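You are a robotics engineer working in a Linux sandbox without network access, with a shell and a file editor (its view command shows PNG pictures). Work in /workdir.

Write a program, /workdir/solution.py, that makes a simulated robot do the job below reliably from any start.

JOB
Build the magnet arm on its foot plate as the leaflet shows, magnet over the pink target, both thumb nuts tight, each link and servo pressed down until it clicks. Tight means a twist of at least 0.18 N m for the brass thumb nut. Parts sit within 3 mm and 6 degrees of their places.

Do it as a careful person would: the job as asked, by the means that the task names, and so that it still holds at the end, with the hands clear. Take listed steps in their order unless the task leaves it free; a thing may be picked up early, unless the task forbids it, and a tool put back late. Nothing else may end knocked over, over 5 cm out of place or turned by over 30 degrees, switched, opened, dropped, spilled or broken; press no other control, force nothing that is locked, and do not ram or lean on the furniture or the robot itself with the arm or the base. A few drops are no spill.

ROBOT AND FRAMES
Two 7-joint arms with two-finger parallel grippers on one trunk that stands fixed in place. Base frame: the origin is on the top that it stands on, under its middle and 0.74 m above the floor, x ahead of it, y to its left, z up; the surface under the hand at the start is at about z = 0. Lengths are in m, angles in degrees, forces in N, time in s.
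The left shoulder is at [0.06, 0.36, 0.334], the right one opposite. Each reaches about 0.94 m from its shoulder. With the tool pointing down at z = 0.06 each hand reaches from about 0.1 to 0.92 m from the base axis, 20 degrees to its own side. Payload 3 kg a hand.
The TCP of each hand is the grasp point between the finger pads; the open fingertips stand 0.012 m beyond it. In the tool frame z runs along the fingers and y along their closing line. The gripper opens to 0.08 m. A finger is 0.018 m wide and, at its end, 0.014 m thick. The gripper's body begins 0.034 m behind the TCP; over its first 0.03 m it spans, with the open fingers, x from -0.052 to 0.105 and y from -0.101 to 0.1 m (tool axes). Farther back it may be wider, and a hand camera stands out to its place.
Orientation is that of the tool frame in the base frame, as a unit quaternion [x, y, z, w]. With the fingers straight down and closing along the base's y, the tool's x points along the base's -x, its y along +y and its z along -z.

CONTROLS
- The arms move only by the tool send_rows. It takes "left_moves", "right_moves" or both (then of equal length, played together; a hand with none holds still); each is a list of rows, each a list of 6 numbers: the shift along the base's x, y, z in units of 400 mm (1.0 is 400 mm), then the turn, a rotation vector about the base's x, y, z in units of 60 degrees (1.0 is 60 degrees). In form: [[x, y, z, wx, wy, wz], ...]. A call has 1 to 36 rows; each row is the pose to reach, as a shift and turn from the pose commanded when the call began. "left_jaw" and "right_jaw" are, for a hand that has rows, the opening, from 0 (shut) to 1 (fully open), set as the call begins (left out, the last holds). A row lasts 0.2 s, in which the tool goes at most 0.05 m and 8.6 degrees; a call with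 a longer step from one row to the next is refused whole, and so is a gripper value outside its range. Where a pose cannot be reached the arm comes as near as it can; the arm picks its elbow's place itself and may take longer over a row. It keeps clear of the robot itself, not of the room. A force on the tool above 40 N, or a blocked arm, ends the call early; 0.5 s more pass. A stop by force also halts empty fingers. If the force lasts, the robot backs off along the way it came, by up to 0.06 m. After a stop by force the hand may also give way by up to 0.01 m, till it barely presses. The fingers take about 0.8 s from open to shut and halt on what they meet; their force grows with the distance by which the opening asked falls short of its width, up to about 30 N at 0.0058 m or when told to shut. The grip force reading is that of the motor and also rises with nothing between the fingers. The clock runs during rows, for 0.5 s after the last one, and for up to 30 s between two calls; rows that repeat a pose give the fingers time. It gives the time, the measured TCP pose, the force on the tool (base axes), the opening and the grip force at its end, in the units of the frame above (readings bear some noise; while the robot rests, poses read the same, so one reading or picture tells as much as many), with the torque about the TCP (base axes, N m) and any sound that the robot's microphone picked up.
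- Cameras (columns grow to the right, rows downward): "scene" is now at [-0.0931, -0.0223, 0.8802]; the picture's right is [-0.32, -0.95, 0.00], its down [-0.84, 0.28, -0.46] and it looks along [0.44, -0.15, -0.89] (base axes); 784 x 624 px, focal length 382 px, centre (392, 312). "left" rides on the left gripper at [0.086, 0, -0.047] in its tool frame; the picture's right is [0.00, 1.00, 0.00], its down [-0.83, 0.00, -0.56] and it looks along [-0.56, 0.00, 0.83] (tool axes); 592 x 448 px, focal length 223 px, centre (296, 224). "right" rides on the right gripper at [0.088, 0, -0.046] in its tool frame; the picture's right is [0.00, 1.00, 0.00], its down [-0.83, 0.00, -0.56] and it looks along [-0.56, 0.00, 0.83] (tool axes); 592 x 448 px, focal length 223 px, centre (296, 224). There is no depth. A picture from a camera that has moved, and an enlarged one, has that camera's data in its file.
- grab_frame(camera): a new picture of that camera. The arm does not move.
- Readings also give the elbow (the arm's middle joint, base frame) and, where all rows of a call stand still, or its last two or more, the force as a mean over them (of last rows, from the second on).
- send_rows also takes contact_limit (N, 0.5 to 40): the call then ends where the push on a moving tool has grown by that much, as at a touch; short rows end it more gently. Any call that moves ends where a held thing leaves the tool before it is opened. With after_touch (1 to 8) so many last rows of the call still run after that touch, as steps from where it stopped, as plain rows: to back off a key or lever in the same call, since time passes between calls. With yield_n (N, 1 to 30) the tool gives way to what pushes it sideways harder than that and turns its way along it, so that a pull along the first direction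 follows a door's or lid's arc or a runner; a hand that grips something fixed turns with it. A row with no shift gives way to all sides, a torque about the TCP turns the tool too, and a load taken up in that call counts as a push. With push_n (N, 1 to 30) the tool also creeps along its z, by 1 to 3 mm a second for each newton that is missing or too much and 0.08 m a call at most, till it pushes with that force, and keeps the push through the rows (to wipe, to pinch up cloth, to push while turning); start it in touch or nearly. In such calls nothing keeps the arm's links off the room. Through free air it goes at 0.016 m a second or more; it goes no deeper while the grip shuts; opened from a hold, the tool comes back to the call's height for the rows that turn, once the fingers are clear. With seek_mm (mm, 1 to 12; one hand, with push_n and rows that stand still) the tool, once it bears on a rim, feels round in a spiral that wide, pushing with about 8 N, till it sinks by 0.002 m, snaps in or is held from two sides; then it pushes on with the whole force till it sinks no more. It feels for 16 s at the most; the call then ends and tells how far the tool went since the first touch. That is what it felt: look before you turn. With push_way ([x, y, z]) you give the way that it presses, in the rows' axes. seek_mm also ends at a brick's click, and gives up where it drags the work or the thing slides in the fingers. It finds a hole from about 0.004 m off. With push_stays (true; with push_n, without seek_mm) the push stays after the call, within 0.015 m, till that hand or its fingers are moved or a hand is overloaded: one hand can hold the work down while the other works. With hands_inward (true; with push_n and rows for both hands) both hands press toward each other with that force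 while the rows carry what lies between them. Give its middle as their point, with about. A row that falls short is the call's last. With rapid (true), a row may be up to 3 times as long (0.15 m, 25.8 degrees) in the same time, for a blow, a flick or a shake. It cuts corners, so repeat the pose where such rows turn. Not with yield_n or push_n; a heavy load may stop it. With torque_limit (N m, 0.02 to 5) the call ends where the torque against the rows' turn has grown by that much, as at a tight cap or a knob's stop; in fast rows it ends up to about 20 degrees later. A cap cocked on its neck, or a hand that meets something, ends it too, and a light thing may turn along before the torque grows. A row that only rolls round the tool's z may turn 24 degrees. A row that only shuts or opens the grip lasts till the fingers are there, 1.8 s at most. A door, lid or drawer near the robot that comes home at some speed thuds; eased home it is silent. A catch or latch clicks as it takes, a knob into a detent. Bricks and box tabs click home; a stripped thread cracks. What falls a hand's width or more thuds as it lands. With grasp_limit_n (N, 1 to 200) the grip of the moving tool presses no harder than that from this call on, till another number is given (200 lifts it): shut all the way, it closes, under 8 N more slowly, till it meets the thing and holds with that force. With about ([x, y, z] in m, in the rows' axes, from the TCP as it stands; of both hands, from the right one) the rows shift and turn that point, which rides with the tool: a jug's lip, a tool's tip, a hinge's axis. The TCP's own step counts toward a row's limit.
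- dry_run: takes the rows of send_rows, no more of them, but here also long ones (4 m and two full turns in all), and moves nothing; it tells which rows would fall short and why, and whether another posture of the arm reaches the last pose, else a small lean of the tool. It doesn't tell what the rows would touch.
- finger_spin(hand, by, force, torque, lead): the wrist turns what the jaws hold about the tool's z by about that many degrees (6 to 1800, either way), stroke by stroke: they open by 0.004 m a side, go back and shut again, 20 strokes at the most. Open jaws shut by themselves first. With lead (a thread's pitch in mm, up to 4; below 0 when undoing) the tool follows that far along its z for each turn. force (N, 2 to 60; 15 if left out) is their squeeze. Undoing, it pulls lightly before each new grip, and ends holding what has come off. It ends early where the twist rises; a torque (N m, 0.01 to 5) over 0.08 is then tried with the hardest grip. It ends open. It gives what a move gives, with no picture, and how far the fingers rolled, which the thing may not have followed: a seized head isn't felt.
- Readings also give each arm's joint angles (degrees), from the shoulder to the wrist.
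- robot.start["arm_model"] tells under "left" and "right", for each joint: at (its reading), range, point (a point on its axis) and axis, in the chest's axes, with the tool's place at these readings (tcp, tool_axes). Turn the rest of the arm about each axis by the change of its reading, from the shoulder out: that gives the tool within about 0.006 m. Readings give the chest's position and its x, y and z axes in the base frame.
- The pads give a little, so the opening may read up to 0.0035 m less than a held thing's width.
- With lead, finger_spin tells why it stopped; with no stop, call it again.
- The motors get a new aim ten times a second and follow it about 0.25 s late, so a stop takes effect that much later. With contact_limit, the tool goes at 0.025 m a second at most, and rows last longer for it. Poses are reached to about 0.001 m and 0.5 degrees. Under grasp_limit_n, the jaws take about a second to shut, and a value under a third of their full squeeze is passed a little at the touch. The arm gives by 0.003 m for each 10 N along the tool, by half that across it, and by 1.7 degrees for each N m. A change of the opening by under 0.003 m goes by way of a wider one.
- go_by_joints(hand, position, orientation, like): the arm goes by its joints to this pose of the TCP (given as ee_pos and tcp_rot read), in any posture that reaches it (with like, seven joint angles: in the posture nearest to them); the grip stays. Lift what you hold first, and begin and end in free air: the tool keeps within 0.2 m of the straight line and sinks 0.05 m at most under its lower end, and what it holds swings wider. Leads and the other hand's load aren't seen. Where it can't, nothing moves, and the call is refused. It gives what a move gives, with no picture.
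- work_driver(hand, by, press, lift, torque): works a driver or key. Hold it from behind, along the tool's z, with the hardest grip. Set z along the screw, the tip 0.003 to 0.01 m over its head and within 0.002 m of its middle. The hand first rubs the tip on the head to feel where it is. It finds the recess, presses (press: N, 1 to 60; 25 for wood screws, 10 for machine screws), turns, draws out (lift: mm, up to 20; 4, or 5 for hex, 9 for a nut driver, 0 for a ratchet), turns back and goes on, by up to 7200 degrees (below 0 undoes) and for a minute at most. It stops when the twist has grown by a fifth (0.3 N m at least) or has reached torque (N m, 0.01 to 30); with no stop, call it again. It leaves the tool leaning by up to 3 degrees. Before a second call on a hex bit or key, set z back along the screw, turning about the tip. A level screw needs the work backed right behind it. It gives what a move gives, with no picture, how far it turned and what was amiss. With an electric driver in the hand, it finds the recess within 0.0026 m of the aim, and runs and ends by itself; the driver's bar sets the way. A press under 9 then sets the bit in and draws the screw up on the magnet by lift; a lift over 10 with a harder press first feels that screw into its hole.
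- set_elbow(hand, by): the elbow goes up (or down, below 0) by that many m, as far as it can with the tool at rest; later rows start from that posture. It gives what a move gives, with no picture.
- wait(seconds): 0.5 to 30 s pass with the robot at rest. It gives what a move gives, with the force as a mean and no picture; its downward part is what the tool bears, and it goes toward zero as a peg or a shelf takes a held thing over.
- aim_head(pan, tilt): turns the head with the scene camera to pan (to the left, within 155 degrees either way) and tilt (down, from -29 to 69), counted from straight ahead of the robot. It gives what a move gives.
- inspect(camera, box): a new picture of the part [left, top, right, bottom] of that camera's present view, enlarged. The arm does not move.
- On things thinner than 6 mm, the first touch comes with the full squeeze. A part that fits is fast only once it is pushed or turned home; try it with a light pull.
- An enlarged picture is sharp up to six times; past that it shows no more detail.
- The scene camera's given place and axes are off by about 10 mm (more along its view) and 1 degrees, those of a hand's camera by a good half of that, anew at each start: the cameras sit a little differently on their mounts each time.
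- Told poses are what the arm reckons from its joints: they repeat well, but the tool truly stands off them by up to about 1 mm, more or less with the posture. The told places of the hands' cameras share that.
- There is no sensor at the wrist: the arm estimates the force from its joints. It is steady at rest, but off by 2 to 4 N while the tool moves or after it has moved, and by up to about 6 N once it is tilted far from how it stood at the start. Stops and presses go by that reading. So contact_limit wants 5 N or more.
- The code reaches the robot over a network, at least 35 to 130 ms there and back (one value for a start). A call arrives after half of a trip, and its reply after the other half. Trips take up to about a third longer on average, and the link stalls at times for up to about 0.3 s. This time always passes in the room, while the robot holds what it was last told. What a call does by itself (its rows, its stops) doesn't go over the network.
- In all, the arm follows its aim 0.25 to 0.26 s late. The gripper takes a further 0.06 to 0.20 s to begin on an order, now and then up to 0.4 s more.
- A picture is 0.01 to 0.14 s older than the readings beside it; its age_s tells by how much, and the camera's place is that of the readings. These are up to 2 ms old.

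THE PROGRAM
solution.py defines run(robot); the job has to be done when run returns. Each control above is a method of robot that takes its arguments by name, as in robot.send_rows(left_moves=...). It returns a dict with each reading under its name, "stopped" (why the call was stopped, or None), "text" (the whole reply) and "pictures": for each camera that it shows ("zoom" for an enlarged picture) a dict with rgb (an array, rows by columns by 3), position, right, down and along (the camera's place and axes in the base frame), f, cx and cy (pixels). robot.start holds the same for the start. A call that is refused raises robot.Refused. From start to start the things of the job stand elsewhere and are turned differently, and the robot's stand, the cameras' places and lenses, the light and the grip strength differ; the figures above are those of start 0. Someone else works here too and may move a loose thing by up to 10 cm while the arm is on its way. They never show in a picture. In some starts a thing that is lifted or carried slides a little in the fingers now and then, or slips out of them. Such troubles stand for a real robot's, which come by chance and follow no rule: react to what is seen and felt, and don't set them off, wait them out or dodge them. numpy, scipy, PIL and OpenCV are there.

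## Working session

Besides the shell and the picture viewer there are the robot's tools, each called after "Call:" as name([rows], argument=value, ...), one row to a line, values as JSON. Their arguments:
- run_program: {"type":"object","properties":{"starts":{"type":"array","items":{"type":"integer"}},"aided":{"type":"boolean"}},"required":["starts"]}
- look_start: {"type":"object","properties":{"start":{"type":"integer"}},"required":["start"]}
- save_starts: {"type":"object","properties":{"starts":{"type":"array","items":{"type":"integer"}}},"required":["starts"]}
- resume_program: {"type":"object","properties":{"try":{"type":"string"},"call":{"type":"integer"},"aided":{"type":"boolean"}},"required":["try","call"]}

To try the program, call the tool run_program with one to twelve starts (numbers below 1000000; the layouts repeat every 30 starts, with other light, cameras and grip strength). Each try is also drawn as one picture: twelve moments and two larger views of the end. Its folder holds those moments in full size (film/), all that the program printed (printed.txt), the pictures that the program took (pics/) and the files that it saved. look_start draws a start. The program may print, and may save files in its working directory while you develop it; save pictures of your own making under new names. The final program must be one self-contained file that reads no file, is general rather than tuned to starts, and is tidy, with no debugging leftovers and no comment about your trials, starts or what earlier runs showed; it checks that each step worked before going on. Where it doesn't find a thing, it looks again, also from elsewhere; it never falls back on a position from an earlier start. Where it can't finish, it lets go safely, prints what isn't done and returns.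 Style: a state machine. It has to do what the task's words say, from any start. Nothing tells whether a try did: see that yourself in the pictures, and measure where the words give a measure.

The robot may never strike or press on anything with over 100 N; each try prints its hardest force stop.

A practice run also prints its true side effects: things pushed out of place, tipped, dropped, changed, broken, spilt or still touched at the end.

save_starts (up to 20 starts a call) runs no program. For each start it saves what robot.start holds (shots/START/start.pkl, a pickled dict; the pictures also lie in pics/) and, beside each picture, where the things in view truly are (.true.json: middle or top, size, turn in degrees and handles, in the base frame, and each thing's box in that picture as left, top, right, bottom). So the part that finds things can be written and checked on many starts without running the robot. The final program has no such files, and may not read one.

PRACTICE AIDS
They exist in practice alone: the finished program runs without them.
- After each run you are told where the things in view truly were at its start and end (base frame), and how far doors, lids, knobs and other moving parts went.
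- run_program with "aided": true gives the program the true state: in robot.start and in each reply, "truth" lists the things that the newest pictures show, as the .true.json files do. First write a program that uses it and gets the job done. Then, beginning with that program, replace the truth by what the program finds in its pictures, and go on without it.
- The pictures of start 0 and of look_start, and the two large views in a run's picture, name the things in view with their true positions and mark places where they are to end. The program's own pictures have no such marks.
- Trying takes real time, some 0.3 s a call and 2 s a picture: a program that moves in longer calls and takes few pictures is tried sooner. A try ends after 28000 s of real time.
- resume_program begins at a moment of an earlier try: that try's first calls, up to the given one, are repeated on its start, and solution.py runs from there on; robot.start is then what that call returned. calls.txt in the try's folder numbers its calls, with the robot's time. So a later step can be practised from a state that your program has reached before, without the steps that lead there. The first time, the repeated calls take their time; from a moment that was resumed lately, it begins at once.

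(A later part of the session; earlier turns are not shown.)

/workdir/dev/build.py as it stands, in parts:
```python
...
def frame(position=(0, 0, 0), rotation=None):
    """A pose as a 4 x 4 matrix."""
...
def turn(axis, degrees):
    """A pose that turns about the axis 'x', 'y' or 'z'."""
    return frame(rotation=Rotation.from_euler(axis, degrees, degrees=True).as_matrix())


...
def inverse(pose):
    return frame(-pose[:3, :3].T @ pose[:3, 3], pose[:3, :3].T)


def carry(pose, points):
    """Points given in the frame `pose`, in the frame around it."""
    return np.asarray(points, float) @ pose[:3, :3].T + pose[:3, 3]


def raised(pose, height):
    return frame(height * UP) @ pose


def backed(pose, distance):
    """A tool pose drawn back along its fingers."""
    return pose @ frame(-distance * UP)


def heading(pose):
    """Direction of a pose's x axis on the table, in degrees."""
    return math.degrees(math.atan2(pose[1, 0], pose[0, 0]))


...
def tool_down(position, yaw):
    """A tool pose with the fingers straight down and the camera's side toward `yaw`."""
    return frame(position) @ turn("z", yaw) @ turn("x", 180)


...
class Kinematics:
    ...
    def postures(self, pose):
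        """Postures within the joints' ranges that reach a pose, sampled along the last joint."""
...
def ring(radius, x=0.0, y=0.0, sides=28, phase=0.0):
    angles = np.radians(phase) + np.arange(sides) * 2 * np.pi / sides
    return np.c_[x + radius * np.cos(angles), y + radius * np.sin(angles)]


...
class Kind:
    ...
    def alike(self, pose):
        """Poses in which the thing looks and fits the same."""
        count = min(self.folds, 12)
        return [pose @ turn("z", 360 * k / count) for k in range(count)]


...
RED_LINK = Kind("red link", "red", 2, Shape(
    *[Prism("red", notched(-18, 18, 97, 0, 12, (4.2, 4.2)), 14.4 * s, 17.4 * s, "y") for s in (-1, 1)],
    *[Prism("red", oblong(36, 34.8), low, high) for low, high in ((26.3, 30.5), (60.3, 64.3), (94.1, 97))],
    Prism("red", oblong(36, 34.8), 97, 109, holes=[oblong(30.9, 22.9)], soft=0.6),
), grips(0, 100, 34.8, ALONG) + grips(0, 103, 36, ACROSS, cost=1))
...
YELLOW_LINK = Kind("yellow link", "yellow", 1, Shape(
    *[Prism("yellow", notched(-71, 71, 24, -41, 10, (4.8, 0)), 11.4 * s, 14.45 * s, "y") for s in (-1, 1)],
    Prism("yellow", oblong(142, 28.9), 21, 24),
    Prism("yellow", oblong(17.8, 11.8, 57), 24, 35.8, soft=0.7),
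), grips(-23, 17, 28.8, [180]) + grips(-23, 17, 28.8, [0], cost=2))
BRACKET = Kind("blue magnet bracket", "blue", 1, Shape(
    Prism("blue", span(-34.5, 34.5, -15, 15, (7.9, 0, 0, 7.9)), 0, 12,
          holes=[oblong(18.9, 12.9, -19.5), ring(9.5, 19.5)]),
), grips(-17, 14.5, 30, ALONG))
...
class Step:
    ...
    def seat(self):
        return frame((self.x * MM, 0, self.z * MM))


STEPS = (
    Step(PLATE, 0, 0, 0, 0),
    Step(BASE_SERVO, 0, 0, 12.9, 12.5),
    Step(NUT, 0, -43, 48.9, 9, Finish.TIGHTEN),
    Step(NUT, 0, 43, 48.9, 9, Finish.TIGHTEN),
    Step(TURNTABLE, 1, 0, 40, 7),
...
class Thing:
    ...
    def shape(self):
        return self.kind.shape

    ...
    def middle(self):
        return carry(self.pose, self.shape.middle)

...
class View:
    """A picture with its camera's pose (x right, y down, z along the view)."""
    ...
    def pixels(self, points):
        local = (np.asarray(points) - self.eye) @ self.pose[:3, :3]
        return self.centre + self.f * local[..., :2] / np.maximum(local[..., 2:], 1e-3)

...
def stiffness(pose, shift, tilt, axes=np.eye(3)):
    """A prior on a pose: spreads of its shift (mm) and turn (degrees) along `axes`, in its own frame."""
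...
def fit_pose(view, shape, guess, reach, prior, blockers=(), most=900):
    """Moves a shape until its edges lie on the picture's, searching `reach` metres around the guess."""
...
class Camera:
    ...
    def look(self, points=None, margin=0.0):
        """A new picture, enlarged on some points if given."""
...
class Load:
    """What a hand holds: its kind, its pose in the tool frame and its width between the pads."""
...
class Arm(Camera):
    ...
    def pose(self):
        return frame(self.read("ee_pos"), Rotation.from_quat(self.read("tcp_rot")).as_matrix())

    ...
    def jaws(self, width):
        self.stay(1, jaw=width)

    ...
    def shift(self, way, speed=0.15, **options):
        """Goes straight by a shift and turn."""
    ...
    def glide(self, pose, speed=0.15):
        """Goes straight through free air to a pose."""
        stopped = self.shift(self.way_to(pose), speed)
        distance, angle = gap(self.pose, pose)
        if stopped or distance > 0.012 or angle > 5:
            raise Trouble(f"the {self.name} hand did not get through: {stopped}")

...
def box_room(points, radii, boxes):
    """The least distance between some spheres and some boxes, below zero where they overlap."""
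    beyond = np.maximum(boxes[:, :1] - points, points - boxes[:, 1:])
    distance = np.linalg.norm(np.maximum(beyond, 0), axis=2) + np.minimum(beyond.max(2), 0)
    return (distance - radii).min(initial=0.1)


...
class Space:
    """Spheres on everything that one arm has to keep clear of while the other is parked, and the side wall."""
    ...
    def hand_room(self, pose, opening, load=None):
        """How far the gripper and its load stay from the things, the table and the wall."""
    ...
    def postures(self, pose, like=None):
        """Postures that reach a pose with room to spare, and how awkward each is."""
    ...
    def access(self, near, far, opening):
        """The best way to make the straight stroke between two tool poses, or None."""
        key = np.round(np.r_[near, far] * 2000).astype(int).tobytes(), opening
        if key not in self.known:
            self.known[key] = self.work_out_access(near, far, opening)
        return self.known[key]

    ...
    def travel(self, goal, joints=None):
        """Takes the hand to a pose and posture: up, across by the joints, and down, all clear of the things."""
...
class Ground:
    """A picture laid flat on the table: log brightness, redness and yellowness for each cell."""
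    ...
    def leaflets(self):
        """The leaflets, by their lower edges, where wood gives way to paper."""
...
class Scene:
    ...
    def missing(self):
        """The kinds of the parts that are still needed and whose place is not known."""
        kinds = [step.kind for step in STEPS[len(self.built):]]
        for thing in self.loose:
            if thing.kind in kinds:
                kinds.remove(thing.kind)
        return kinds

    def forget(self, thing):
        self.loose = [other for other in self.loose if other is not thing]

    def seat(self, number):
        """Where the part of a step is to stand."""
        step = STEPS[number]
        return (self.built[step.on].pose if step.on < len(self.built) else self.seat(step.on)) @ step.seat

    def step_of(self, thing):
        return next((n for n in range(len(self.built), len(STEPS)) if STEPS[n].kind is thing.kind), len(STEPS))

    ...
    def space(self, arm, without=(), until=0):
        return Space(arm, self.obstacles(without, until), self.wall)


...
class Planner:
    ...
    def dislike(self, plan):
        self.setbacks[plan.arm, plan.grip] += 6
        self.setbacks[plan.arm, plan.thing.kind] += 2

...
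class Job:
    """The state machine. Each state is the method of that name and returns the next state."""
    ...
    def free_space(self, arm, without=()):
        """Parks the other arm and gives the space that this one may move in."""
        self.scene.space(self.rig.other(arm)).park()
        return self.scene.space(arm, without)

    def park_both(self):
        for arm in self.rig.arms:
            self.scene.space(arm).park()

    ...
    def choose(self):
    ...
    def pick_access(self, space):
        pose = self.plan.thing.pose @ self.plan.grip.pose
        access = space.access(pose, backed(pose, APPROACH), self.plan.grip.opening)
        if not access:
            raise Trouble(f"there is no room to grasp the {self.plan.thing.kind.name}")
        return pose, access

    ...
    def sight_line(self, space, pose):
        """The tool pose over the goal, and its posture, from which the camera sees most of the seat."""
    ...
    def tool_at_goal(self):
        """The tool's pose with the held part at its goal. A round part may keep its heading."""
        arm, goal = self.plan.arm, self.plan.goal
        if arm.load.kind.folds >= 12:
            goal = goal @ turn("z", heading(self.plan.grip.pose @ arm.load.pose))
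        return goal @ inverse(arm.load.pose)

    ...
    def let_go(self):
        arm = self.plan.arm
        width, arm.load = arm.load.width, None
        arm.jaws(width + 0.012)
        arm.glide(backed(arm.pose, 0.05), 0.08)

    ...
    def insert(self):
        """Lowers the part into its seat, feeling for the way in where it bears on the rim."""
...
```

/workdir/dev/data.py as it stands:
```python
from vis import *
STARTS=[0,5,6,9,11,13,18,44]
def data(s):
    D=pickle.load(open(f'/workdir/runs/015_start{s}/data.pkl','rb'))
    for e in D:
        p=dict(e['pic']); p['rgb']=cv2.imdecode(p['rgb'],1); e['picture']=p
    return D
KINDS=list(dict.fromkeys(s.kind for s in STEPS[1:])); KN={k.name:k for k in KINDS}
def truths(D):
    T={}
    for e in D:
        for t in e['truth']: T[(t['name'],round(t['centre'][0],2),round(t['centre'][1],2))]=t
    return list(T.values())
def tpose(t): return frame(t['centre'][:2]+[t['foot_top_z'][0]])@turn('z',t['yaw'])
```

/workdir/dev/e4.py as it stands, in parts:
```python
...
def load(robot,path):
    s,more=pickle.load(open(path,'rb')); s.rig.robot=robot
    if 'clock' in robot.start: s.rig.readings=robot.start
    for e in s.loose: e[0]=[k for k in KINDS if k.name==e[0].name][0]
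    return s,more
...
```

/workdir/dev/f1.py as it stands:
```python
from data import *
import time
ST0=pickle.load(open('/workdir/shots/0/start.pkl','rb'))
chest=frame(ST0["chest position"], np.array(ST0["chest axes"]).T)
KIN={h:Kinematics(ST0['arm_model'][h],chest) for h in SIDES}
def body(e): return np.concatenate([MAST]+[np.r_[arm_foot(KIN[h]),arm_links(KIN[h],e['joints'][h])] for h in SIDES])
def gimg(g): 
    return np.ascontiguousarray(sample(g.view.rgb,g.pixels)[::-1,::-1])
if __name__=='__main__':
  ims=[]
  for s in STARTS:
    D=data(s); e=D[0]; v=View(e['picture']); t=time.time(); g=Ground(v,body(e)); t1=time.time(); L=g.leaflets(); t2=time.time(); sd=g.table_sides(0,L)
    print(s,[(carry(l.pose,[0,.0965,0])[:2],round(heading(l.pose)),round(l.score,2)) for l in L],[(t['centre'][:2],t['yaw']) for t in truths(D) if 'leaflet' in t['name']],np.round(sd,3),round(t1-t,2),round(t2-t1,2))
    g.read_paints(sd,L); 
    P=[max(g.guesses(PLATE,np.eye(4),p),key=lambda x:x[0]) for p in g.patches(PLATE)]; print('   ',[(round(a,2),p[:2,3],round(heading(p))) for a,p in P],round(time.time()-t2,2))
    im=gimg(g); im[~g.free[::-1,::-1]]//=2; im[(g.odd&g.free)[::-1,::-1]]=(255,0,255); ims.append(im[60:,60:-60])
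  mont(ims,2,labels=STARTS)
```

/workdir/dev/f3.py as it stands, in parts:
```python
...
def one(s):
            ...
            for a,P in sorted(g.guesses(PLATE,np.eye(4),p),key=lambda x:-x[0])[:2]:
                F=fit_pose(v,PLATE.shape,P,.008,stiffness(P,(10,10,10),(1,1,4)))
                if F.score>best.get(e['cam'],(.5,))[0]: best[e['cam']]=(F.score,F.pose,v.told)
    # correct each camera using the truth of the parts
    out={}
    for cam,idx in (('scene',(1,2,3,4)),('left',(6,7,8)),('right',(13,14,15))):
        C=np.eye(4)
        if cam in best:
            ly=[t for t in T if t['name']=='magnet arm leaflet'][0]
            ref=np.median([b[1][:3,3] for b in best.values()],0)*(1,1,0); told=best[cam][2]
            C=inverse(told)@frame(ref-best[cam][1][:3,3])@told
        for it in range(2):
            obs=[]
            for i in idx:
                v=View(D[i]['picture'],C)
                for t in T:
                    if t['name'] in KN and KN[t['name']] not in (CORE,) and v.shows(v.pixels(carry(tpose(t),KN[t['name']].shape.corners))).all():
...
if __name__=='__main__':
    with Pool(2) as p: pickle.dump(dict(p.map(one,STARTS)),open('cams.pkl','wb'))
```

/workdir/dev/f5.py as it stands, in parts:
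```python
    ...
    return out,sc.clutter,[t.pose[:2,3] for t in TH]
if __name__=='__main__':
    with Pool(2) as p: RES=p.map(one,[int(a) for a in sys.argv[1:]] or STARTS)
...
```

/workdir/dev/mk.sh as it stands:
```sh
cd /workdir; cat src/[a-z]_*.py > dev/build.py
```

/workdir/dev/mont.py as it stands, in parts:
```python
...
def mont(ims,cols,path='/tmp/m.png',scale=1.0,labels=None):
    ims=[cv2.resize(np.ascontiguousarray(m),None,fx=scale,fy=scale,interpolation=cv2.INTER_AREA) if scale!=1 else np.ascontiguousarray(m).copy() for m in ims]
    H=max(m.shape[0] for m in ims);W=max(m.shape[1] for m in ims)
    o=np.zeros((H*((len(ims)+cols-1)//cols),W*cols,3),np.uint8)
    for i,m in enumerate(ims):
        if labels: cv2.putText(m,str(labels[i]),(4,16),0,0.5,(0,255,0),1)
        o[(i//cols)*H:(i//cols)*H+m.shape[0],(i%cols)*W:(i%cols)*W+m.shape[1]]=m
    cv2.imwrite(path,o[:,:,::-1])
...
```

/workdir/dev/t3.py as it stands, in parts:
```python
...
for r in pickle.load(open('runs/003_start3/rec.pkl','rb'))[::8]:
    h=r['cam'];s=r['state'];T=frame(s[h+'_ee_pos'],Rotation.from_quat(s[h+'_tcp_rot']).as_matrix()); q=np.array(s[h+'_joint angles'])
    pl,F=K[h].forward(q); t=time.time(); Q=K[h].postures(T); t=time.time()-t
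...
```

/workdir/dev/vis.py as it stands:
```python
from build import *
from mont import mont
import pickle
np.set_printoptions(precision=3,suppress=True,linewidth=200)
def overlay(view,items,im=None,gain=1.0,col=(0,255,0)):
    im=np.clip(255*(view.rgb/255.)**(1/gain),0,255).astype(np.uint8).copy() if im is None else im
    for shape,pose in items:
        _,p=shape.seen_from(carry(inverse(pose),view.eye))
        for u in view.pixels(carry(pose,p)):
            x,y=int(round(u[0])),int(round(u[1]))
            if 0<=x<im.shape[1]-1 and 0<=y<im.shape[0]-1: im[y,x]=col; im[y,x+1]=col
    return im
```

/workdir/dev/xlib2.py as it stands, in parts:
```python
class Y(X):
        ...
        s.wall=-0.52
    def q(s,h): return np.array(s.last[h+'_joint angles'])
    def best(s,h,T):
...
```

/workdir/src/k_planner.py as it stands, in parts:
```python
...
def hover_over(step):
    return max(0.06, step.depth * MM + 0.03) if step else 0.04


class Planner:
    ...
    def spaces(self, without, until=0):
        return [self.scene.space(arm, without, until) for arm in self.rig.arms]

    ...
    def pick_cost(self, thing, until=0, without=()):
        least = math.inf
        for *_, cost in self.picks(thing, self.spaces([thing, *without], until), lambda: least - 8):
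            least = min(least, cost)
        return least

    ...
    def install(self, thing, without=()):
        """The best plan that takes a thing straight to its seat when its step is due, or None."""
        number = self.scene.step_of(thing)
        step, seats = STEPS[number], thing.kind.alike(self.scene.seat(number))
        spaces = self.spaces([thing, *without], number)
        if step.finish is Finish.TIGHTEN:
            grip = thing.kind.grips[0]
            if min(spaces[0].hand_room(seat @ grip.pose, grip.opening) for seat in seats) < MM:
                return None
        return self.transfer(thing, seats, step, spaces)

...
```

```bash
cd /workdir/dev; export OMP_NUM_THREADS=1 OPENBLAS_NUM_THREADS=1; cat > p1.py <<'E'
from data import *
import json,sys,time
from multiprocessing import Pool
def truth(s):
    T={}
    for c in ('scene','left','right'):
        for t in json.load(open(f'/workdir/shots/{s}/pics/000_{c}.true.json'))['things']: T[(t['name'],tuple(t['centre']))]=t
    if s in STARTS: return truths(data(s))
    return list(T.values())
class Fake:
    class Refused(Exception): pass
    def __init__(s,st): s.start=dict(st); s.r=dict(st,stopped=None,text=''); s.n=0
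    def put(s,h,T,j): s.r=dict(s.r); s.r[h+'_ee_pos']=T[:3,3]; s.r[h+'_tcp_rot']=Rotation.from_matrix(T[:3,:3]).as_quat(); s.r[h+'_joint angles']=j; return s.r
    def go_by_joints(s,hand,position,orientation,like): s.n+=1; return s.put(hand,frame(position,Rotation.from_quat(orientation).as_matrix()),np.array(like))
    def send_rows(s,**k):
        for a in s.rig.arms:
            if a.name+'_moves' in k:
                w=np.array(k[a.name+'_moves'][-1])*np.repeat([.4,math.pi/3],3); T=a.pose; T=frame(T[:3,3]+w[:3],Rotation.from_rotvec(w[3:]).as_matrix()@T[:3,:3]); J=a.kinematics.postures(T)
                if not len(J): raise s.Refused('unreachable')
                s.put(a.name,T,J[np.abs(J-a.joints).max(1).argmin()])
                if a.name+'_jaw' in k: s.r[a.name+'_grip_width']=k[a.name+'_jaw']*.08
        return s.r
def world(s):
    R=Fake(pickle.load(open(f'/workdir/shots/{s}/start.pkl','rb'))); j=Job(R); R.rig=j.rig; sc=j.scene; T=truth(s)
    for a in j.rig.arms: a.glide(raised(a.pose,.08))
    j.park_both()
    ly=[t for t in T if t['name']=='magnet arm leaflet'][0]['centre'][1]; ty=ly+OFF
    sc.built=[Thing(PLATE,frame([.355,ty,0])@turn('z',-90))]; sc.wall=ty-.61; sc.bare[:]=(Ground.X[:,None]>0.0)&(Ground.X[:,None]<.6)&(Ground.Y>sc.wall)&(Ground.Y<.5)
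    for t in T:
        if t['name'] in KN: sc.loose.append(Thing(KN[t['name']],tpose(t)))
        elif 'wood' in t['name']: sc.loose.append(Thing(BLOCK,tpose(t)))
        elif 'leaflet' in t['name']: sc.leaflets.append(Thing(CARD,tpose(t)@frame([0,-.0965,0])))
        else: print('other',t['name'])
    return j,R
OFF=.168
def one(s):
    j,R=world(s); sc=j.scene; out=[]; t0=time.process_time(); fails=0
    while len(sc.built)<len(STEPS):
        n=len(sc.built)
        if STEPS[n].kind in sc.missing() and not any(t.kind is STEPS[n].kind for t in sc.loose): sc.built.append(Thing(STEPS[n].kind,sc.seat(n))); out.append('-'); continue
        p=None
        try:
            j.choose(); p=j.plan; a,th,g=p.arm,p.thing,p.grip
            j.free_space(a); pose,acc=j.pick_access(sc.space(a,[th])); a.jaws(g.opening); sc.space(a).travel(backed(pose,APPROACH),acc.joints); a.glide(pose)
            a.jaws(g.width); sc.forget(th); a.load=Load(th.kind,inverse(g.pose),g.width); a.shift((.06 if th.kind is CORE else .03)*UP); sp=sc.space(a); sp.travel(*j.sight_line(sp,j.tool_at_goal())); a.glide(j.tool_at_goal()); j.let_go()
            (sc.built if p.step else sc.loose).append(Thing(th.kind,p.goal))
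            lean=round(math.degrees(math.acos(min(1,-g.pose[2,2]))))
            out.append(f"{'' if p.step else 'MOVE'}{th.kind.name.split()[0][:4]}:{a.name[0]}{p.cost:.0f}"+(f'/{lean}' if lean else ''))
        except Trouble as e:
            out.append(f'[{STEPS[n].kind.name}: {e}]'); fails+=1
            if p:
                j.planner.dislike(p); p.arm.load=None
                if p.thing not in sc.loose: sc.loose.append(p.thing)
                p.arm.shift(.05*UP)
            if not p or fails>6:
                sc.forget([t for t in sc.loose if t.kind is STEPS[n].kind][0]); sc.built.append(Thing(STEPS[n].kind,sc.seat(n)))
        if len(out)>30: break
    return f'{s} {time.process_time()-t0:.0f}s hops {R.n} '+' '.join(out)
if __name__=='__main__':
    if sys.argv[1:]==['off']:
        C=pickle.load(open('cams.pkl','rb'))
        for s in STARTS: print(C[s]['plate'][:2,3],C[s]['plate'][1,3]-[t for t in truths(data(s)) if t['name']=='magnet arm leaflet'][0]['centre'][1])
    else:
      with Pool(2) as p:
        for r in p.imap(one,[int(a) for a in sys.argv[1:]] or range(20)): print(r,flush=True)
E
python p1.py off
```

```text
[ 0.355 -0.17 ] 0.10567066171059755
[ 0.355 -0.07 ] 0.02173096209581883
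[0.354 0.03 ] 0.0343835278146072
[ 0.356 -0.17 ] 0.024786573934771655
[ 0.356 -0.171] 0.050369996597095346
[0.355 0.08 ] 0.13922377993106794
[0.356 0.03 ] 0.031029489861496923
[ 0.357 -0.021] 0.067342429829183
```

```bash
cd /workdir/dev; export OMP_NUM_THREADS=1 OPENBLAS_NUM_THREADS=1; python - <<'E'
from p1 import *
TY={}
for s in range(20):
    st=pickle.load(open(f'/workdir/shots/{s}/start.pkl','rb')); T=truth(s); res=[]
    for y in (-.22,-.17,-.12,-.07,-.02,.03,.08,.13):
        P=frame([.355,y,0])@turn('z',-90); sc=0
        for c in ('scene','left','right'):
            v=View(st['pictures'][c]); F=fit_pose(v,PLATE.shape,P,.015,stiffness(P,(10,10,10),(1,1,1))); sc+=F.score*(F.count>40)*(gap(P,F.pose)[0]<.03)
        hit=any(box_room(carry(inverse(P)@tpose(t),KN[t['name']].shape.corners),0,np.array([[PLATE.shape.low,PLATE.shape.high]]))<-.001 for t in T if t['name'] in KN)
        res.append((round(sc-hit,2),y))
    res.sort(reverse=True); TY[s]=res[0][1]; print(s,res[:3])
pickle.dump(TY,open('ty.pkl','wb'))
E
sed -i "s/ty=ly+OFF/ty=pickle.load(open('ty.pkl','rb'))[s]/" p1.py; time python p1.py
```

```text
0 [(np.float64(2.16), -0.17), (np.float64(0.99), -0.12), (np.float64(0.94), -0.22)]
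1 [(np.float64(2.25), 0.03), (np.float64(0.87), -0.02), (np.float64(0.81), 0.08)]
2 [(np.float64(1.52), 0.03), (np.float64(0.56), -0.02), (np.float64(-0.4), 0.08)]
3 [(np.float64(1.49), 0.08), (np.float64(0.52), 0.03), (np.float64(0.25), 0.13)]
4 [(np.float64(1.48), 0.03), (np.float64(0.5), 0.08), (np.float64(0.27), 0.13)]
5 [(np.float64(1.8), -0.07), (np.float64(0.17), -0.02), (np.float64(0.02), -0.12)]
6 [(np.float64(1.82), 0.03), (np.float64(0.51), -0.07), (np.float64(0.43), -0.02)]
7 [(np.float64(1.82), 0.03), (np.float64(1.22), 0.08), (np.float64(0.92), 0.13)]
8 [(np.float64(2.05), 0.03), (np.float64(1.03), 0.08), (np.float64(0.84), 0.13)]
9 [(np.float64(2.24), -0.17), (np.float64(0.77), -0.07), (np.float64(0.56), -0.02)]
10 [(np.float64(2.38), 0.03), (np.float64(0.67), 0.13), (np.float64(0.49), 0.08)]
11 [(np.float64(1.36), -0.17), (np.float64(-0.39), -0.12), (np.float64(-0.44), -0.22)]
12 [(np.float64(1.49), 0.03), (np.float64(0.62), -0.02), (np.float64(0.48), -0.07)]
13 [(np.float64(0.62), 0.08), (np.float64(0.3), 0.03), (np.float64(0.27), 0.13)]
14 [(np.float64(1.96), -0.02), (np.float64(1.03), 0.03), (np.float64(0.9), -0.07)]
15 [(np.float64(0.98), 0.03), (np.float64(0.51), -0.02), (np.float64(0.4), -0.07)]
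16 [(np.float64(1.39), 0.03), (np.float64(-0.43), -0.17), (np.float64(-0.45), -0.22)]
17 [(np.float64(1.12), 0.03), (np.float64(0.42), -0.07), (np.float64(0.4), -0.02)]
18 [(np.float64(1.45), 0.03), (np.float64(1.03), 0.08), (np.float64(0.21), 0.13)]
19 [(np.float64(1.45), 0.03), (np.float64(0.27), -0.02), (np.float64(0.01), 0.08)]
0 34s hops 46 base:l2 MOVEred:r2 [brass thumb nut: no hand can bring the brass thumb nut to its seat] [brass thumb nut: no hand can bring the brass thumb nut to its seat] grey:l13/15 shou:l3 red:r2 elbo:r16/15 [yellow link: no hand can bring the yellow link to its seat] blue:r8/15 red:r3 stee:r8
1 26s hops 52 MOVEelbo:r2 base:r2 MOVEred:l15/30 [brass thumb nut: no hand can bring the brass thumb nut to its seat] [brass thumb nut: no hand can bring the brass thumb nut to its seat] grey:l2 shou:r3 red:l15/30 elbo:r5 yell:l3 [blue magnet bracket: no hand can bring the blue magnet bracket to its seat] red:r4 stee:l9
2 34s hops 46 base:r14/30 MOVEred:l3 [brass thumb nut: no hand can bring the brass thumb nut to its seat] [brass thumb nut: no hand can bring the brass thumb nut to its seat] grey:r7 shou:r3 red:l2 [elbow servo: there is no clear way for the left arm] [elbow servo: there is no clear way for the left arm] elbo:r22/45 [yellow link: no hand can bring the yellow link to its seat] blue:l10 red:r7 [steel magnet core: there is no clear way for the left arm] [steel magnet core: there is no clear way for the left arm]
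3 18s hops 43 base:r11 [brass thumb nut: no hand can bring the brass thumb nut to its seat] [brass thumb nut: no hand can bring the brass thumb nut to its seat] grey:l12 shou:r3 red:l3 elbo:l2 yell:r13 blue:r2 red:r6 stee:l9
4 20s hops 38 base:l2 [brass thumb nut: no hand can bring the brass thumb nut to its seat] [brass thumb nut: no hand can bring the brass thumb nut to its seat] grey:r3 shou:r2 red:l2 - yell:l8 blue:l2 red:r8 stee:l8
5 33s hops 32 MOVEelbo:r2 base:r2 [brass thumb nut: no hand can bring the brass thumb nut to its seat] [brass thumb nut: no hand can bring the brass thumb nut to its seat] MOVEgrey:r13/15 grey:l2 shou:l2 red:l3 elbo:r2 [yellow link: there is no clear way for the left arm] [yellow link: there is no clear way for the left arm] [yellow link: there is no clear way for the left arm] [yellow link: there is no clear way for the left arm] [yellow link: there is no clear way for the left arm] [blue magnet bracket: there is no clear way for the left arm] [red magnet coil: there is no clear way for the left arm] [steel magnet core: there is no clear way for the left arm]
6 18s hops 28 base:l2 [brass thumb nut: no hand can bring the brass thumb nut to its seat] [brass thumb nut: no hand can bring the brass thumb nut to its seat] grey:r9/15 shou:r2 [red link: no hand can bring the red link to its seat] elbo:l10/15 [yellow link: no hand can bring the yellow link to its seat] [blue magnet bracket: there is no clear way for the left arm] [blue magnet bracket: there is no clear way for the left arm] [blue magnet bracket: there is no clear way for the left arm] red:r4 stee:l8
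7 32s hops 45 base:l11 [brass thumb nut: no hand can bring the brass thumb nut to its seat] [brass thumb nut: no hand can bring the brass thumb nut to its seat] grey:r6 shou:r11/15 red:l2 elbo:r5 yell:l7 blue:l2 [red magnet coil: there is no clear way for the right arm] [red magnet coil: there is no clear way for the right arm] [red magnet coil: there is no clear way for the left arm] [red magnet coil: there is no clear way for the left arm] [red magnet coil: there is no clear way for the left arm] stee:l7
8 26s hops 36 base:l12 [brass thumb nut: no hand can bring the brass thumb nut to its seat] [brass thumb nut: no hand can bring the brass thumb nut to its seat] grey:l14/30 shou:r9/15 red:l2 elbo:l3 yell:l19/45 [blue magnet bracket: no hand can bring the blue magnet bracket to its seat] [red magnet coil: there is no clear way for the right arm] [red magnet coil: there is no clear way for the right arm] red:l12/15 stee:l11/15
9 24s hops 50 base:l7 [brass thumb nut: no hand can bring the brass thumb nut to its seat] [brass thumb nut: no hand can bring the brass thumb nut to its seat] grey:r14/15 shou:l3 red:r2 [elbow servo: there is no clear way for the left arm] elbo:r17/30 yell:l3 blue:r8 red:r8 stee:r15/30
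10 37s hops 48 MOVEbase:r9 [base servo: there is no clear way for the right arm] [base servo: there is no clear way for the right arm] [base servo: there is no clear way for the right arm] [base servo: there is no clear way for the right arm] [base servo: there is no clear way for the right arm] [base servo: there is no clear way for the right arm] [base servo: there is no clear way for the right arm] [brass thumb nut: no hand can bring the brass thumb nut to its seat] [brass thumb nut: no hand can bring the brass thumb nut to its seat] grey:r12/15 shou:l11/15 red:l3 elbo:l6 yell:r25/15 blue:l7/15 [red magnet coil: there is no clear way for the right arm] stee:l10
11 29s hops 55 MOVEelbo:r18/30 base:r4 MOVEred:r2 [brass thumb nut: no hand can bring the brass thumb nut to its seat] [brass thumb nut: no hand can bring the brass thumb nut to its seat] grey:l3 shou:r12 red:r3 elbo:r2 yell:r26 [blue magnet bracket: no hand can bring the blue magnet bracket to its seat] red:l3 stee:r11/15
12 26s hops 38 base:l3 [brass thumb nut: no hand can bring the brass thumb nut to its seat] [brass thumb nut: no hand can bring the brass thumb nut to its seat] grey:r8 shou:r3 red:l8/15 elbo:l3 [yellow link: no hand can bring the yellow link to its seat] blue:l7 [red magnet coil: there is no clear way for the right arm] [red magnet coil: there is no clear way for the right arm] [red magnet coil: there is no clear way for the left arm] [red magnet coil: there is no clear way for the right arm] [steel magnet core: there is no clear way for the right arm]
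13 33s hops 49 base:r4 MOVEred:l6/15 [brass thumb nut: no hand can bring the brass thumb nut to its seat] [brass thumb nut: no hand can bring the brass thumb nut to its seat] grey:l12 shou:r3 red:l2 elbo:l2 [yellow link: there is no clear way for the left arm] yell:l29/30 blue:r2 red:l4 stee:l8
14 14s hops 32 base:r2 [brass thumb nut: no hand can bring the brass thumb nut to its seat] [brass thumb nut: no hand can bring the brass thumb nut to its seat] grey:r6 shou:r3 red:l8/15 elbo:l3 yell:l8 blue:l3 red:l14/15 stee:l8
15 14s hops 37 base:r3 [brass thumb nut: no hand can bring the brass thumb nut to its seat] [brass thumb nut: no hand can bring the brass thumb nut to its seat] grey:r13/15 shou:r8 red:l3 elbo:l15/30 yell:r7 blue:l12/15 red:l4 stee:l10
16 23s hops 42 base:r4 [brass thumb nut: no hand can bring the brass thumb nut to its seat] [brass thumb nut: no hand can bring the brass thumb nut to its seat] grey:l9 shou:l2 red:l2 elbo:l9 yell:r3 blue:l2 [red magnet coil: there is no clear way for the right arm] [red magnet coil: there is no clear way for the right arm] red:l15/45 stee:l11/15
17 22s hops 41 MOVEgrey:r16/30 base:r6 [brass thumb nut: no hand can bring the brass thumb nut to its seat] [brass thumb nut: no hand can bring the brass thumb nut to its seat] grey:r3 shou:r2 red:l3 elbo:l10/15 yell:r5 [blue magnet bracket: no hand can bring the blue magnet bracket to its seat] red:l4 stee:l10
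18 31s hops 41 base:l24/45 [brass thumb nut: no hand can bring the brass thumb nut to its seat] [brass thumb nut: no hand can bring the brass thumb nut to its seat] grey:l4 shou:r8 [red link: there is no clear way for the left arm] [red link: there is no clear way for the left arm] [red link: there is no clear way for the left arm] [red link: there is no clear way for the left arm] red:r16/45 elbo:l2 [yellow link: there is no clear way for the left arm] blue:l2 red:r11 stee:l8
19 24s hops 43 base:r2 [brass thumb nut: no hand can bring the brass thumb nut to its seat] [brass thumb nut: no hand can bring the brass thumb nut to its seat] grey:l11 shou:r3 red:r4 elbo:l3 [yellow link: the left hand cannot reach the goal with this grip] yell:l14/30 blue:r19/30 red:r3 stee:l9
other red thumb nut
other black output gear
other blue bridge
other stripped brown gear
other red thumb nut
other blue bridge
real	4m38.191s
user	8m41.255s
sys	0m0.547s
```

```bash
cd /workdir; sed -i 's/hand_room(seat @ grip.pose, grip.opening) for seat in seats/hand_room(seat @ grip.pose, grip.width + 8 * MM) for seat in seats/' src/k_planner.py; sh dev/mk.sh; cd dev; export OMP_NUM_THREADS=1 OPENBLAS_NUM_THREADS=1; cat > p2.py <<'E'
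from p1 import *
def why(s,kind):
    j,R=world(s); sc=j.scene; th=[t for t in sc.loose if t.kind is kind][0]; n=sc.step_of(th); print('==',s,kind.name,th.pose[:2,3],round(heading(th.pose)),'tower',sc.built[0].pose[1,3],'cost now/later',j.planner.pick_cost(th),j.planner.pick_cost(th,n))
    print('  near',[(o.kind.name[:9],o.middle[:2].round(2).tolist()) for o in sc.loose if o is not th and math.dist(o.middle,th.middle)<.15 and sc.step_of(o)>n])
    sp=j.planner.spaces([th],n); row=[]
    for g in kind.grips:
        T=th.pose@g.pose; lean=round(math.degrees(math.asin(g.pose[2,0])))
        if abs(lean)>30: continue
        f=lambda a:'-' if a is None else round(a.cost)
        row.append(f"y{round(heading(g.pose))}/{lean}: room {sp[0].hand_room(T,g.opening)*1000:.0f} n{[len(x.postures(T)[0]) for x in sp]}of{[len(x.kinematics.postures(T)) for x in sp]} pick{[f(x.access(T,backed(T,.09),g.opening)) for x in sp]} put{[f(x.access(U@g.pose,raised(U@g.pose,hover_over(STEPS[n])),g.opening)) for x in sp for U in kind.alike(sc.seat(n))[:2]]}".replace("'","").replace(', ',','))
    print('  '+'\n  '.join(row))
if __name__=='__main__':
    for s,k in ((0,YELLOW_LINK),(1,BRACKET),(2,YELLOW_LINK),(6,YELLOW_LINK),(8,BRACKET),(11,BRACKET),(12,YELLOW_LINK),(17,BRACKET),(6,RED_LINK)): why(s,k)
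E
python p2.py
```

```text
other red thumb nut
other black output gear
other blue bridge
other stripped brown gear
== 0 yellow link [ 0.238 -0.32 ] -70 tower -0.17 cost now/later inf inf
  near []
  y180/0: room -12 n[6,39]of[62,111] pick[-,-] put[2,3]
  y180/15: room -12 n[20,80]of[49,153] pick[-,-] put[2,5]
  y180/-15: room -12 n[21,23]of[73,170] pick[-,-] put[2,4]
  y180/30: room -12 n[8,80]of[24,121] pick[-,-] put[2,8]
  y180/-30: room -12 n[38,30]of[165,129] pick[-,-] put[3,5]
  y0/0: room -12 n[6,49]of[58,95] pick[-,-] put[4,1]
  y0/15: room -12 n[21,24]of[59,156] pick[-,-] put[4,2]
  y0/-15: room -12 n[20,74]of[49,137] pick[-,-] put[3,5]
  y0/30: room -12 n[25,29]of[159,129] pick[-,-] put[5,3]
  y0/-30: room -12 n[8,80]of[24,108] pick[-,-] put[3,8]
== 1 blue magnet bracket [ 0.163 -0.239] 103 tower 0.03 cost now/later inf inf
  near []
  y0/0: room -43 n[46,50]of[70,74] pick[-,-] put[6,1]
  y180/0: room -43 n[46,49]of[62,72] pick[-,-] put[2,5]
  y0/15: room -52 n[0,0]of[63,67] pick[-,-] put[7,2]
  y180/15: room -32 n[48,80]of[55,126] pick[-,-] put[2,4]
  y0/-15: room -32 n[50,80]of[77,126] pick[-,-] put[5,2]
  y180/-15: room -52 n[0,0]of[59,51] pick[-,-] put[3,6]
  y0/30: room -62 n[0,0]of[53,120] pick[-,-] put[5,3]
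  y180/30: room -20 n[59,36]of[246,79] pick[-,-] put[2,4]
  y0/-30: room -20 n[59,45]of[267,91] pick[-,-] put[4,4]
  y180/-30: room -62 n[0,0]of[53,102] pick[-,-] put[-,-]
== 2 yellow link [ 0.434 -0.079] -82 tower 0.03 cost now/later inf inf
  near []
  y180/0: room -5 n[0,11]of[69,61] pick[-,-] put[1,8]
  y180/15: room -6 n[0,40]of[65,105] pick[-,-] put[4,7]
  y180/-15: room -10 n[10,12]of[129,57] pick[-,-] put[2,7]
  y180/30: room -11 n[46,45]of[63,168] pick[-,-] put[3,5]
  y180/-30: room -25 n[0,0]of[233,50] pick[-,-] put[5,5]
  y0/0: room -5 n[0,29]of[47,79] pick[-,-] put[7,2]
  y0/15: room -10 n[17,16]of[109,81] pick[-,-] put[5,3]
  y0/-15: room -6 n[0,50]of[35,109] pick[-,-] put[8,3]
  y0/30: room -25 n[0,0]of[220,80] pick[-,-] put[5,3]
  y0/-30: room -11 n[23,59]of[31,174] pick[-,-] put[6,5]
other red thumb nut
other blue bridge
== 6 yellow link [ 0.452 -0.075] 101 tower 0.03 cost now/later inf inf
  near []
  y180/0: room -21 n[0,36]of[43,78] pick[-,-] put[1,8]
  y180/15: room -19 n[0,28]of[62,83] pick[-,-] put[4,7]
  y180/-15: room -23 n[24,62]of[30,100] pick[-,-] put[2,7]
  y180/30: room -20 n[0,11]of[211,85] pick[-,-] put[3,5]
  y180/-30: room -26 n[23,61]of[26,154] pick[-,-] put[5,5]
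  y0/0: room -21 n[0,18]of[67,62] pick[-,-] put[7,2]
  y0/15: room -23 n[51,40]of[61,86] pick[-,-] put[5,3]
  y0/-15: room -19 n[0,10]of[78,61] pick[-,-] put[8,3]
  y0/30: room -26 n[45,68]of[56,144] pick[-,-] put[5,3]
  y0/-30: room -20 n[0,11]of[226,55] pick[-,-] put[6,5]
== 8 blue magnet bracket [ 0.448 -0.147] 79 tower 0.03 cost now/later inf inf
  near []
  y0/0: room -17 n[0,20]of[59,104] pick[-,-] put[6,1]
  y180/0: room -17 n[0,26]of[40,116] pick[-,-] put[2,5]
  y0/15: room -13 n[0,39]of[57,159] pick[-,-] put[7,2]
  y180/15: room -18 n[0,11]of[40,85] pick[-,-] put[2,4]
  y0/-15: room -18 n[0,13]of[70,58] pick[-,-] put[5,2]
  y180/-15: room -13 n[0,55]of[33,166] pick[-,-] put[3,6]
  y0/30: room -12 n[10,39]of[53,352] pick[-,-] put[5,3]
  y180/30: room -22 n[0,0]of[72,81] pick[-,-] put[2,4]
  y0/-30: room -22 n[0,0]of[88,49] pick[-,-] put[4,4]
  y180/-30: room -12 n[0,52]of[26,352] pick[-,-] put[-,-]
other red thumb nut
other black output gear
other blue bridge
other stripped brown gear
== 11 blue magnet bracket [ 0.395 -0.424] -103 tower -0.17 cost now/later inf inf
  near [('steel mag', [0.33, -0.52]), ('wood bloc', [0.33, -0.52])]
  y0/0: room -9 n[0,40]of[0,153] pick[-,-] put[-,3]
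  y180/0: room -9 n[0,26]of[0,156] pick[-,-] put[-,3]
  y0/15: room -10 n[0,16]of[0,179] pick[-,-] put[3,2]
  y180/15: room -8 n[0,79]of[0,193] pick[-,-] put[-,6]
  y0/-15: room -13 n[0,80]of[0,189] pick[-,-] put[-,6]
  y180/-15: room -10 n[0,6]of[0,164] pick[-,-] put[2,2]
  y0/30: room -12 n[0,3]of[17,138] pick[-,-] put[4,2]
  y180/30: room -4 n[0,80]of[0,191] pick[-,-] put[-,7]
  y0/-30: room -13 n[0,79]of[0,190] pick[-,-] put[-,7]
  y180/-30: room -12 n[0,8]of[46,121] pick[-,-] put[-,-]
== 12 yellow link [ 0.452 -0.18 ] -112 tower 0.03 cost now/later inf inf
  near []
  y180/0: room -21 n[28,53]of[59,85] pick[-,-] put[1,8]
  y180/15: room -16 n[45,79]of[58,156] pick[-,-] put[4,7]
  y180/-15: room -26 n[0,20]of[63,54] pick[-,-] put[2,7]
  y180/30: room -13 n[38,44]of[55,293] pick[-,-] put[3,5]
  y180/-30: room -28 n[0,20]of[71,50] pick[-,-] put[5,5]
  y0/0: room -21 n[28,71]of[35,98] pick[-,-] put[7,2]
  y0/15: room -26 n[0,47]of[41,84] pick[-,-] put[5,3]
  y0/-15: room -16 n[19,80]of[35,170] pick[-,-] put[8,3]
  y0/30: room -28 n[0,26]of[57,82] pick[-,-] put[5,3]
  y0/-30: room -13 n[10,42]of[29,307] pick[-,-] put[6,5]
== 17 blue magnet bracket [ 0.455 -0.247] -91 tower 0.03 cost now/later inf inf
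  near []
  y0/0: room -24 n[0,45]of[29,124] pick[-,-] put[6,1]
  y180/0: room -24 n[0,26]of[53,118] pick[-,-] put[2,5]
  y0/15: room -24 n[0,32]of[43,95] pick[-,-] put[7,2]
  y180/15: room -23 n[0,53]of[43,159] pick[-,-] put[2,4]
  y0/-15: room -23 n[0,60]of[18,159] pick[-,-] put[5,2]
  y180/-15: room -24 n[0,12]of[62,71] pick[-,-] put[3,6]
  y0/30: room -27 n[0,14]of[64,93] pick[-,-] put[5,3]
  y180/30: room -22 n[0,25]of[0,195] pick[-,-] put[2,4]
  y0/-30: room -22 n[0,17]of[0,193] pick[-,-] put[4,4]
  y180/-30: room -27 n[0,12]of[96,61] pick[-,-] put[-,-]
other red thumb nut
other blue bridge
== 6 red link [ 0.201 -0.43 ] 77 tower 0.03 cost now/later inf inf
  near []
  y0/0: room -18 n[0,26]of[26,82] pick[-,-] put[7,1,2,6]
  y180/0: room -18 n[0,14]of[18,60] pick[-,-] put[1,7,6,2]
  y0/15: room -15 n[0,0]of[0,93] pick[-,-] put[5,3,2,8]
  y180/15: room -18 n[0,24]of[26,49] pick[-,-] put[3,5,8,2]
  y0/-15: room -18 n[0,48]of[47,77] pick[-,-] put[7,2,4,5]
  y180/-15: room -15 n[0,0]of[0,81] pick[-,-] put[2,7,5,4]
  y0/30: room -10 n[0,0]of[0,40] pick[-,-] put[5,3,2,5]
  y180/30: room -18 n[26,73]of[54,90] pick[-,-] put[3,5,5,2]
  y0/-30: room -18 n[26,78]of[73,100] pick[-,-] put[5,5,5,4]
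  y180/-30: room -10 n[0,0]of[0,40] pick[-,-] put[5,5,4,5]
  y90/0: room -22 n[0,26]of[26,58] pick[-,-] put[1,1,2,2]
  y-90/0: room 17 n[0,26]of[26,82] pick[-,-] put[1,1,2,2]
  y90/15: room -9 n[0,8]of[0,22] pick[-,-] put[2,4,4,2]
  y-90/15: room -48 n[0,0]of[38,0] pick[-,-] put[4,2,2,4]
  y90/-15: room -48 n[0,0]of[38,0] pick[-,-] put[4,2,2,4]
  y-90/-15: room 11 n[0,9]of[0,44] pick[-,-] put[2,4,4,2]
  y90/30: room 10 n[0,0]of[0,30] pick[-,-] put[4,3,5,2]
  y-90/30: room -94 n[0,0]of[49,0] pick[-,-] put[3,4,2,5]
  y90/-30: room -94 n[0,0]of[49,0] pick[-,-] put[3,4,2,5]
  y-90/-30: room 6 n[0,0]of[0,18] pick[-,-] put[4,3,5,2]
```

```bash
cd /workdir/dev; export OMP_NUM_THREADS=1 OPENBLAS_NUM_THREADS=1; cat > p3.py <<'E'
from f4 import *
ims=[]
for s,i,h in ((0,5,'left'),(0,12,'right'),(13,12,'right'),(5,0,'right')):
    D=data(s); e=D[i]; v=View(e['picture'],C[s][e['cam']]); z=4 if i else 3
    c=v.pixels(np.array([.06,.36 if h=='left' else -.36,.1])); x0,y0=int(np.clip(c[0]-80,0,v.size[0]-160)),int(np.clip(c[1]-80,0,v.size[1]-160))
    im=cv2.resize(v.rgb[y0:y0+160,x0:x0+160],None,fx=4,fy=4,interpolation=cv2.INTER_CUBIC)
    for zz,r in ((0,.08),(.04,.075),(.08,.068),(.14,.056),(.2,.056)):
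        P=np.c_[ring(r,.06,.36 if h=='left' else -.36,60),np.full(60,zz)]
        for u in (v.pixels(P)-(x0,y0)+.5)*4: cv2.circle(im,(int(u[0]),int(u[1])),1,(0,255,0),-1)
    ims.append(im)
mont(ims,2,scale=.9)
E
python p3.py
```

```text
(no output)
```

View /tmp/m.png

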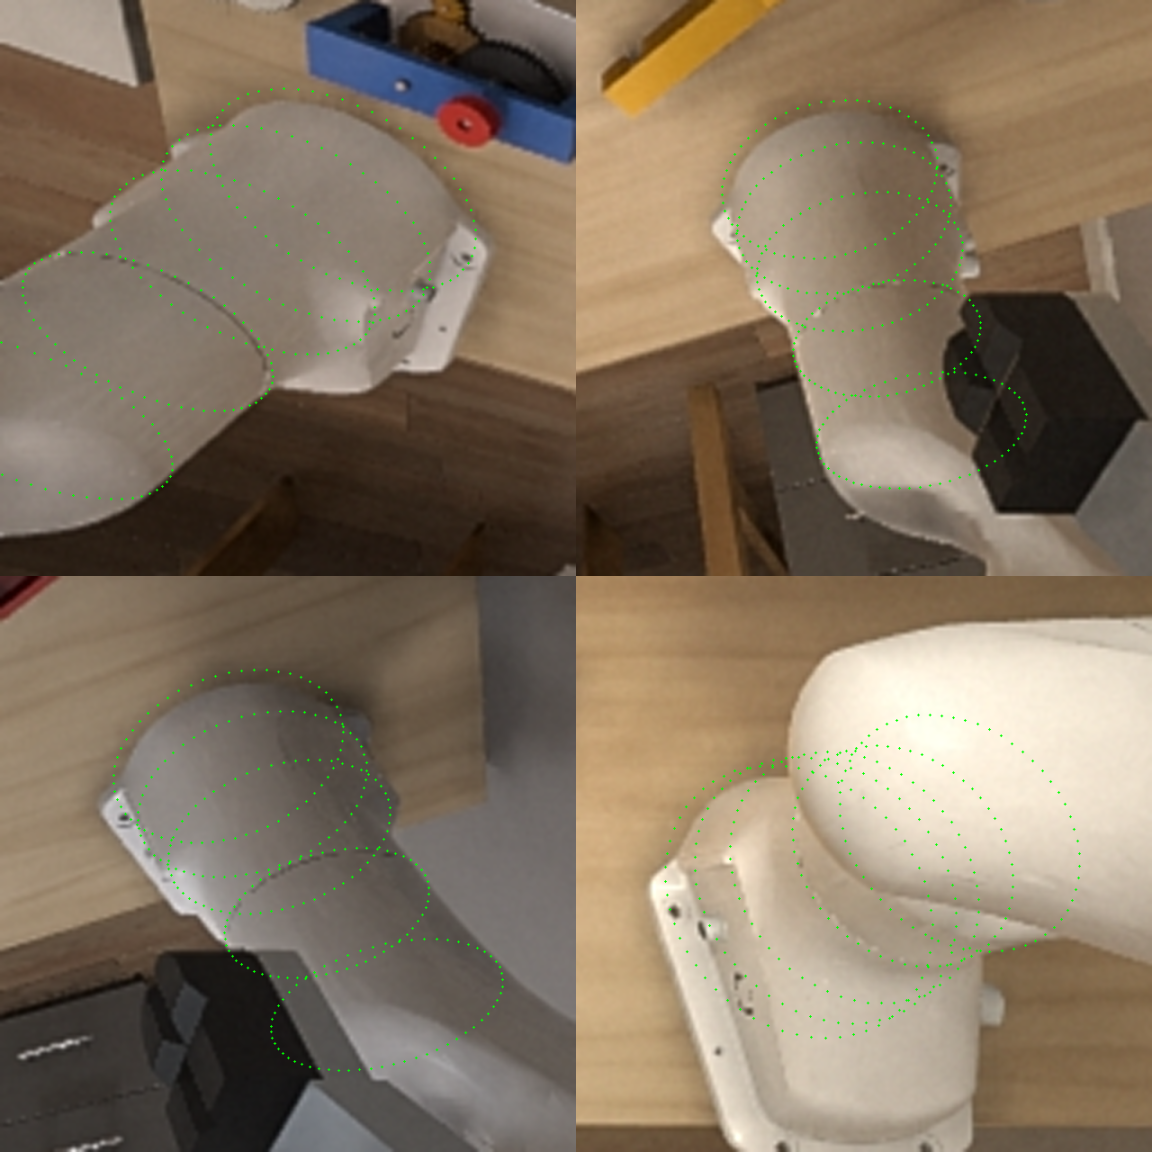

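```bash
cd /workdir; cat > dev/x1.py <<'E'
import traceback,pickle
def run(robot):
    D=[]
    try:
        j=Job(robot); L,R=j.rig.arms
        for a in (L,R): a.glide(raised(a.pose,.08))
        j.park_both()
        sp=lambda a:Space(a,np.zeros((0,4)),-2)
        def go(a,T):
            s=sp(a); s.robot=j.rig.feet; s.spheres=s.robot; s.travel(T)
        cam=frame([.40,.06,.50],np.array([[-1,0,0],[0,0,-1],[0,-1,0]]).T)@turn('x',0)
        go(R,tool_down([.40,-.2,.45],180))
        best=None
        for roll in (0,180,90,-90):
            T=cam@turn('z',roll)@inverse(L.mount); s=sp(L); s.robot=j.rig.feet; J,c=s.postures(T)
            print(roll,T[:3,3],len(J),c.min(initial=99))
            if len(J) and (best is None or c.min()<best[0]): best=(c.min(),T)
        go(L,best[1])
        for yaw in (180,270,225):
            go(R,tool_down([.40,-.2,.45],yaw)); v=L.look(carry(R.pose,[[x,y,z] for x in(-.1,.1) for y in(-.1,.1) for z in (-.13,.01)]),0); D.append((v,R.pose))
        T=tool_down([.40,-.16,.5],0)@frame(); T=frame([.40,-.14,.5],np.array([[0,0,1],[1,0,0],[0,1,0]]).T); go(R,T)
        v=L.look(carry(R.pose,[[x,y,z] for x in(-.1,.1) for y in(-.1,.1) for z in (-.05,)]),0.01); D.append((v,R.pose))
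    except Exception: traceback.print_exc()
    pickle.dump([(v.rgb,v.pose,v.f,v.centre,T) for v,T in D],open('g.pkl','wb'))
E
cat > dev/mk2.sh <<'E'
cd /workdir; cat src/[a-z]_*.py > dev/build.py
(echo "import sys,os; sys.dont_write_bytecode=True; sys.path.insert(0,'/workdir/dev'); os.environ['OMP_NUM_THREADS']=os.environ['OPENBLAS_NUM_THREADS']='1'"; echo "from build import *"; cat $1) > solution.py
E
sh dev/mk2.sh dev/x1.py
```

```text
(no output)
```

Call:
run_program(starts=[3], aided=true)

```text
start 3: the program ran to its end; ended at 18 s after 11 calls; force stops 0; side effects: pressed on wallx- with the arm or base; picture: runs/016_start3/film.png
truly, at the start (base frame, m): base servo middle [0.433, 0.021, 0.024], turned -102.0 degrees; red magnet coil middle [0.355, 0.286, 0.027], turned -167.0 degrees; steel magnet core middle [0.181, -0.16, 0.047], turned 102.0 degrees; brass thumb nut middle [0.245, 0.124, 0.008], turned -5.0 degrees; brass thumb nut middle [0.272, -0.016, 0.008], turned 23.0 degrees; grey turntable middle [0.265, -0.156, 0.011], turned -70.0 degrees; shoulder servo middle [0.178, 0.069, 0.026], turned 122.0 degrees; red link middle [0.29, -0.311, 0.055], turned -151.0 degrees; elbow servo middle [0.347, -0.196, 0.021], turned -21.0 degrees; yellow link middle [0.123, 0.174, 0.018], turned 11.0 degrees; blue magnet bracket middle [0.438, -0.288, 0.006], turned -177.0 degrees; magnet arm leaflet middle [0.587, -0.008, 0.133], turned -86.0 degrees
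truly, at the end (base frame, m): base servo middle [0.433, 0.021, 0.024], turned -102.0 degrees; red magnet coil middle [0.355, 0.286, 0.027], turned -167.0 degrees; steel magnet core middle [0.181, -0.16, 0.047], turned 102.0 degrees; brass thumb nut middle [0.245, 0.124, 0.008], turned -5.0 degrees; brass thumb nut middle [0.272, -0.016, 0.008], turned 23.0 degrees; grey turntable middle [0.265, -0.156, 0.011], turned -70.0 degrees; shoulder servo middle [0.178, 0.069, 0.026], turned 122.0 degrees; red link middle [0.29, -0.311, 0.055], turned -151.0 degrees; elbow servo middle [0.347, -0.196, 0.021], turned -21.0 degrees; yellow link middle [0.123, 0.174, 0.018], turned 11.0 degrees; blue magnet bracket middle [0.438, -0.288, 0.006], turned -177.0 degrees
0 [ 0.39848612 -0.02744544  0.45561911] 53 5.710158379544526
180 [ 0.40151388 -0.02744544  0.54438089] 78 2.5401600540180125
90 [ 0.44438089 -0.02744544  0.49848612] 80 4.435924136398267
-90 [ 0.35561911 -0.02744544  0.50151388] 80 7.528251915048141
Traceback (most recent call last):
  File "solution.py", line 22, in run
    go(R,tool_down([.40,-.2,.45],yaw)); v=L.look(carry(R.pose,[[x,y,z] for x in(-.1,.1) for y in(-.1,.1) for z in (-.13,.01)]),0); D.append((v,R.pose))
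    ~~^^^^^^^^^^^^^^^^^^^^^^^^^^^^^^^^
  File "solution.py", line 12, in go
    s=sp(a); s.robot=j.rig.feet; s.spheres=s.robot; s.travel(T)
                                                    ~~~~~~~~^^^
  File "/workdir/dev/build.py", line 1076, in travel
    arm.swing(hop, pose)
    ~~~~~~~~~^^^^^^^^^^^
  File "/workdir/dev/build.py", line 932, in swing
    raise Trouble(f"the {self.name} arm was stopped: {stopped}")
build.Trouble: the right arm was stopped: stopped (right hand): the arm was blocked (forearm on something outside); the commanded pose is now the measured one
```

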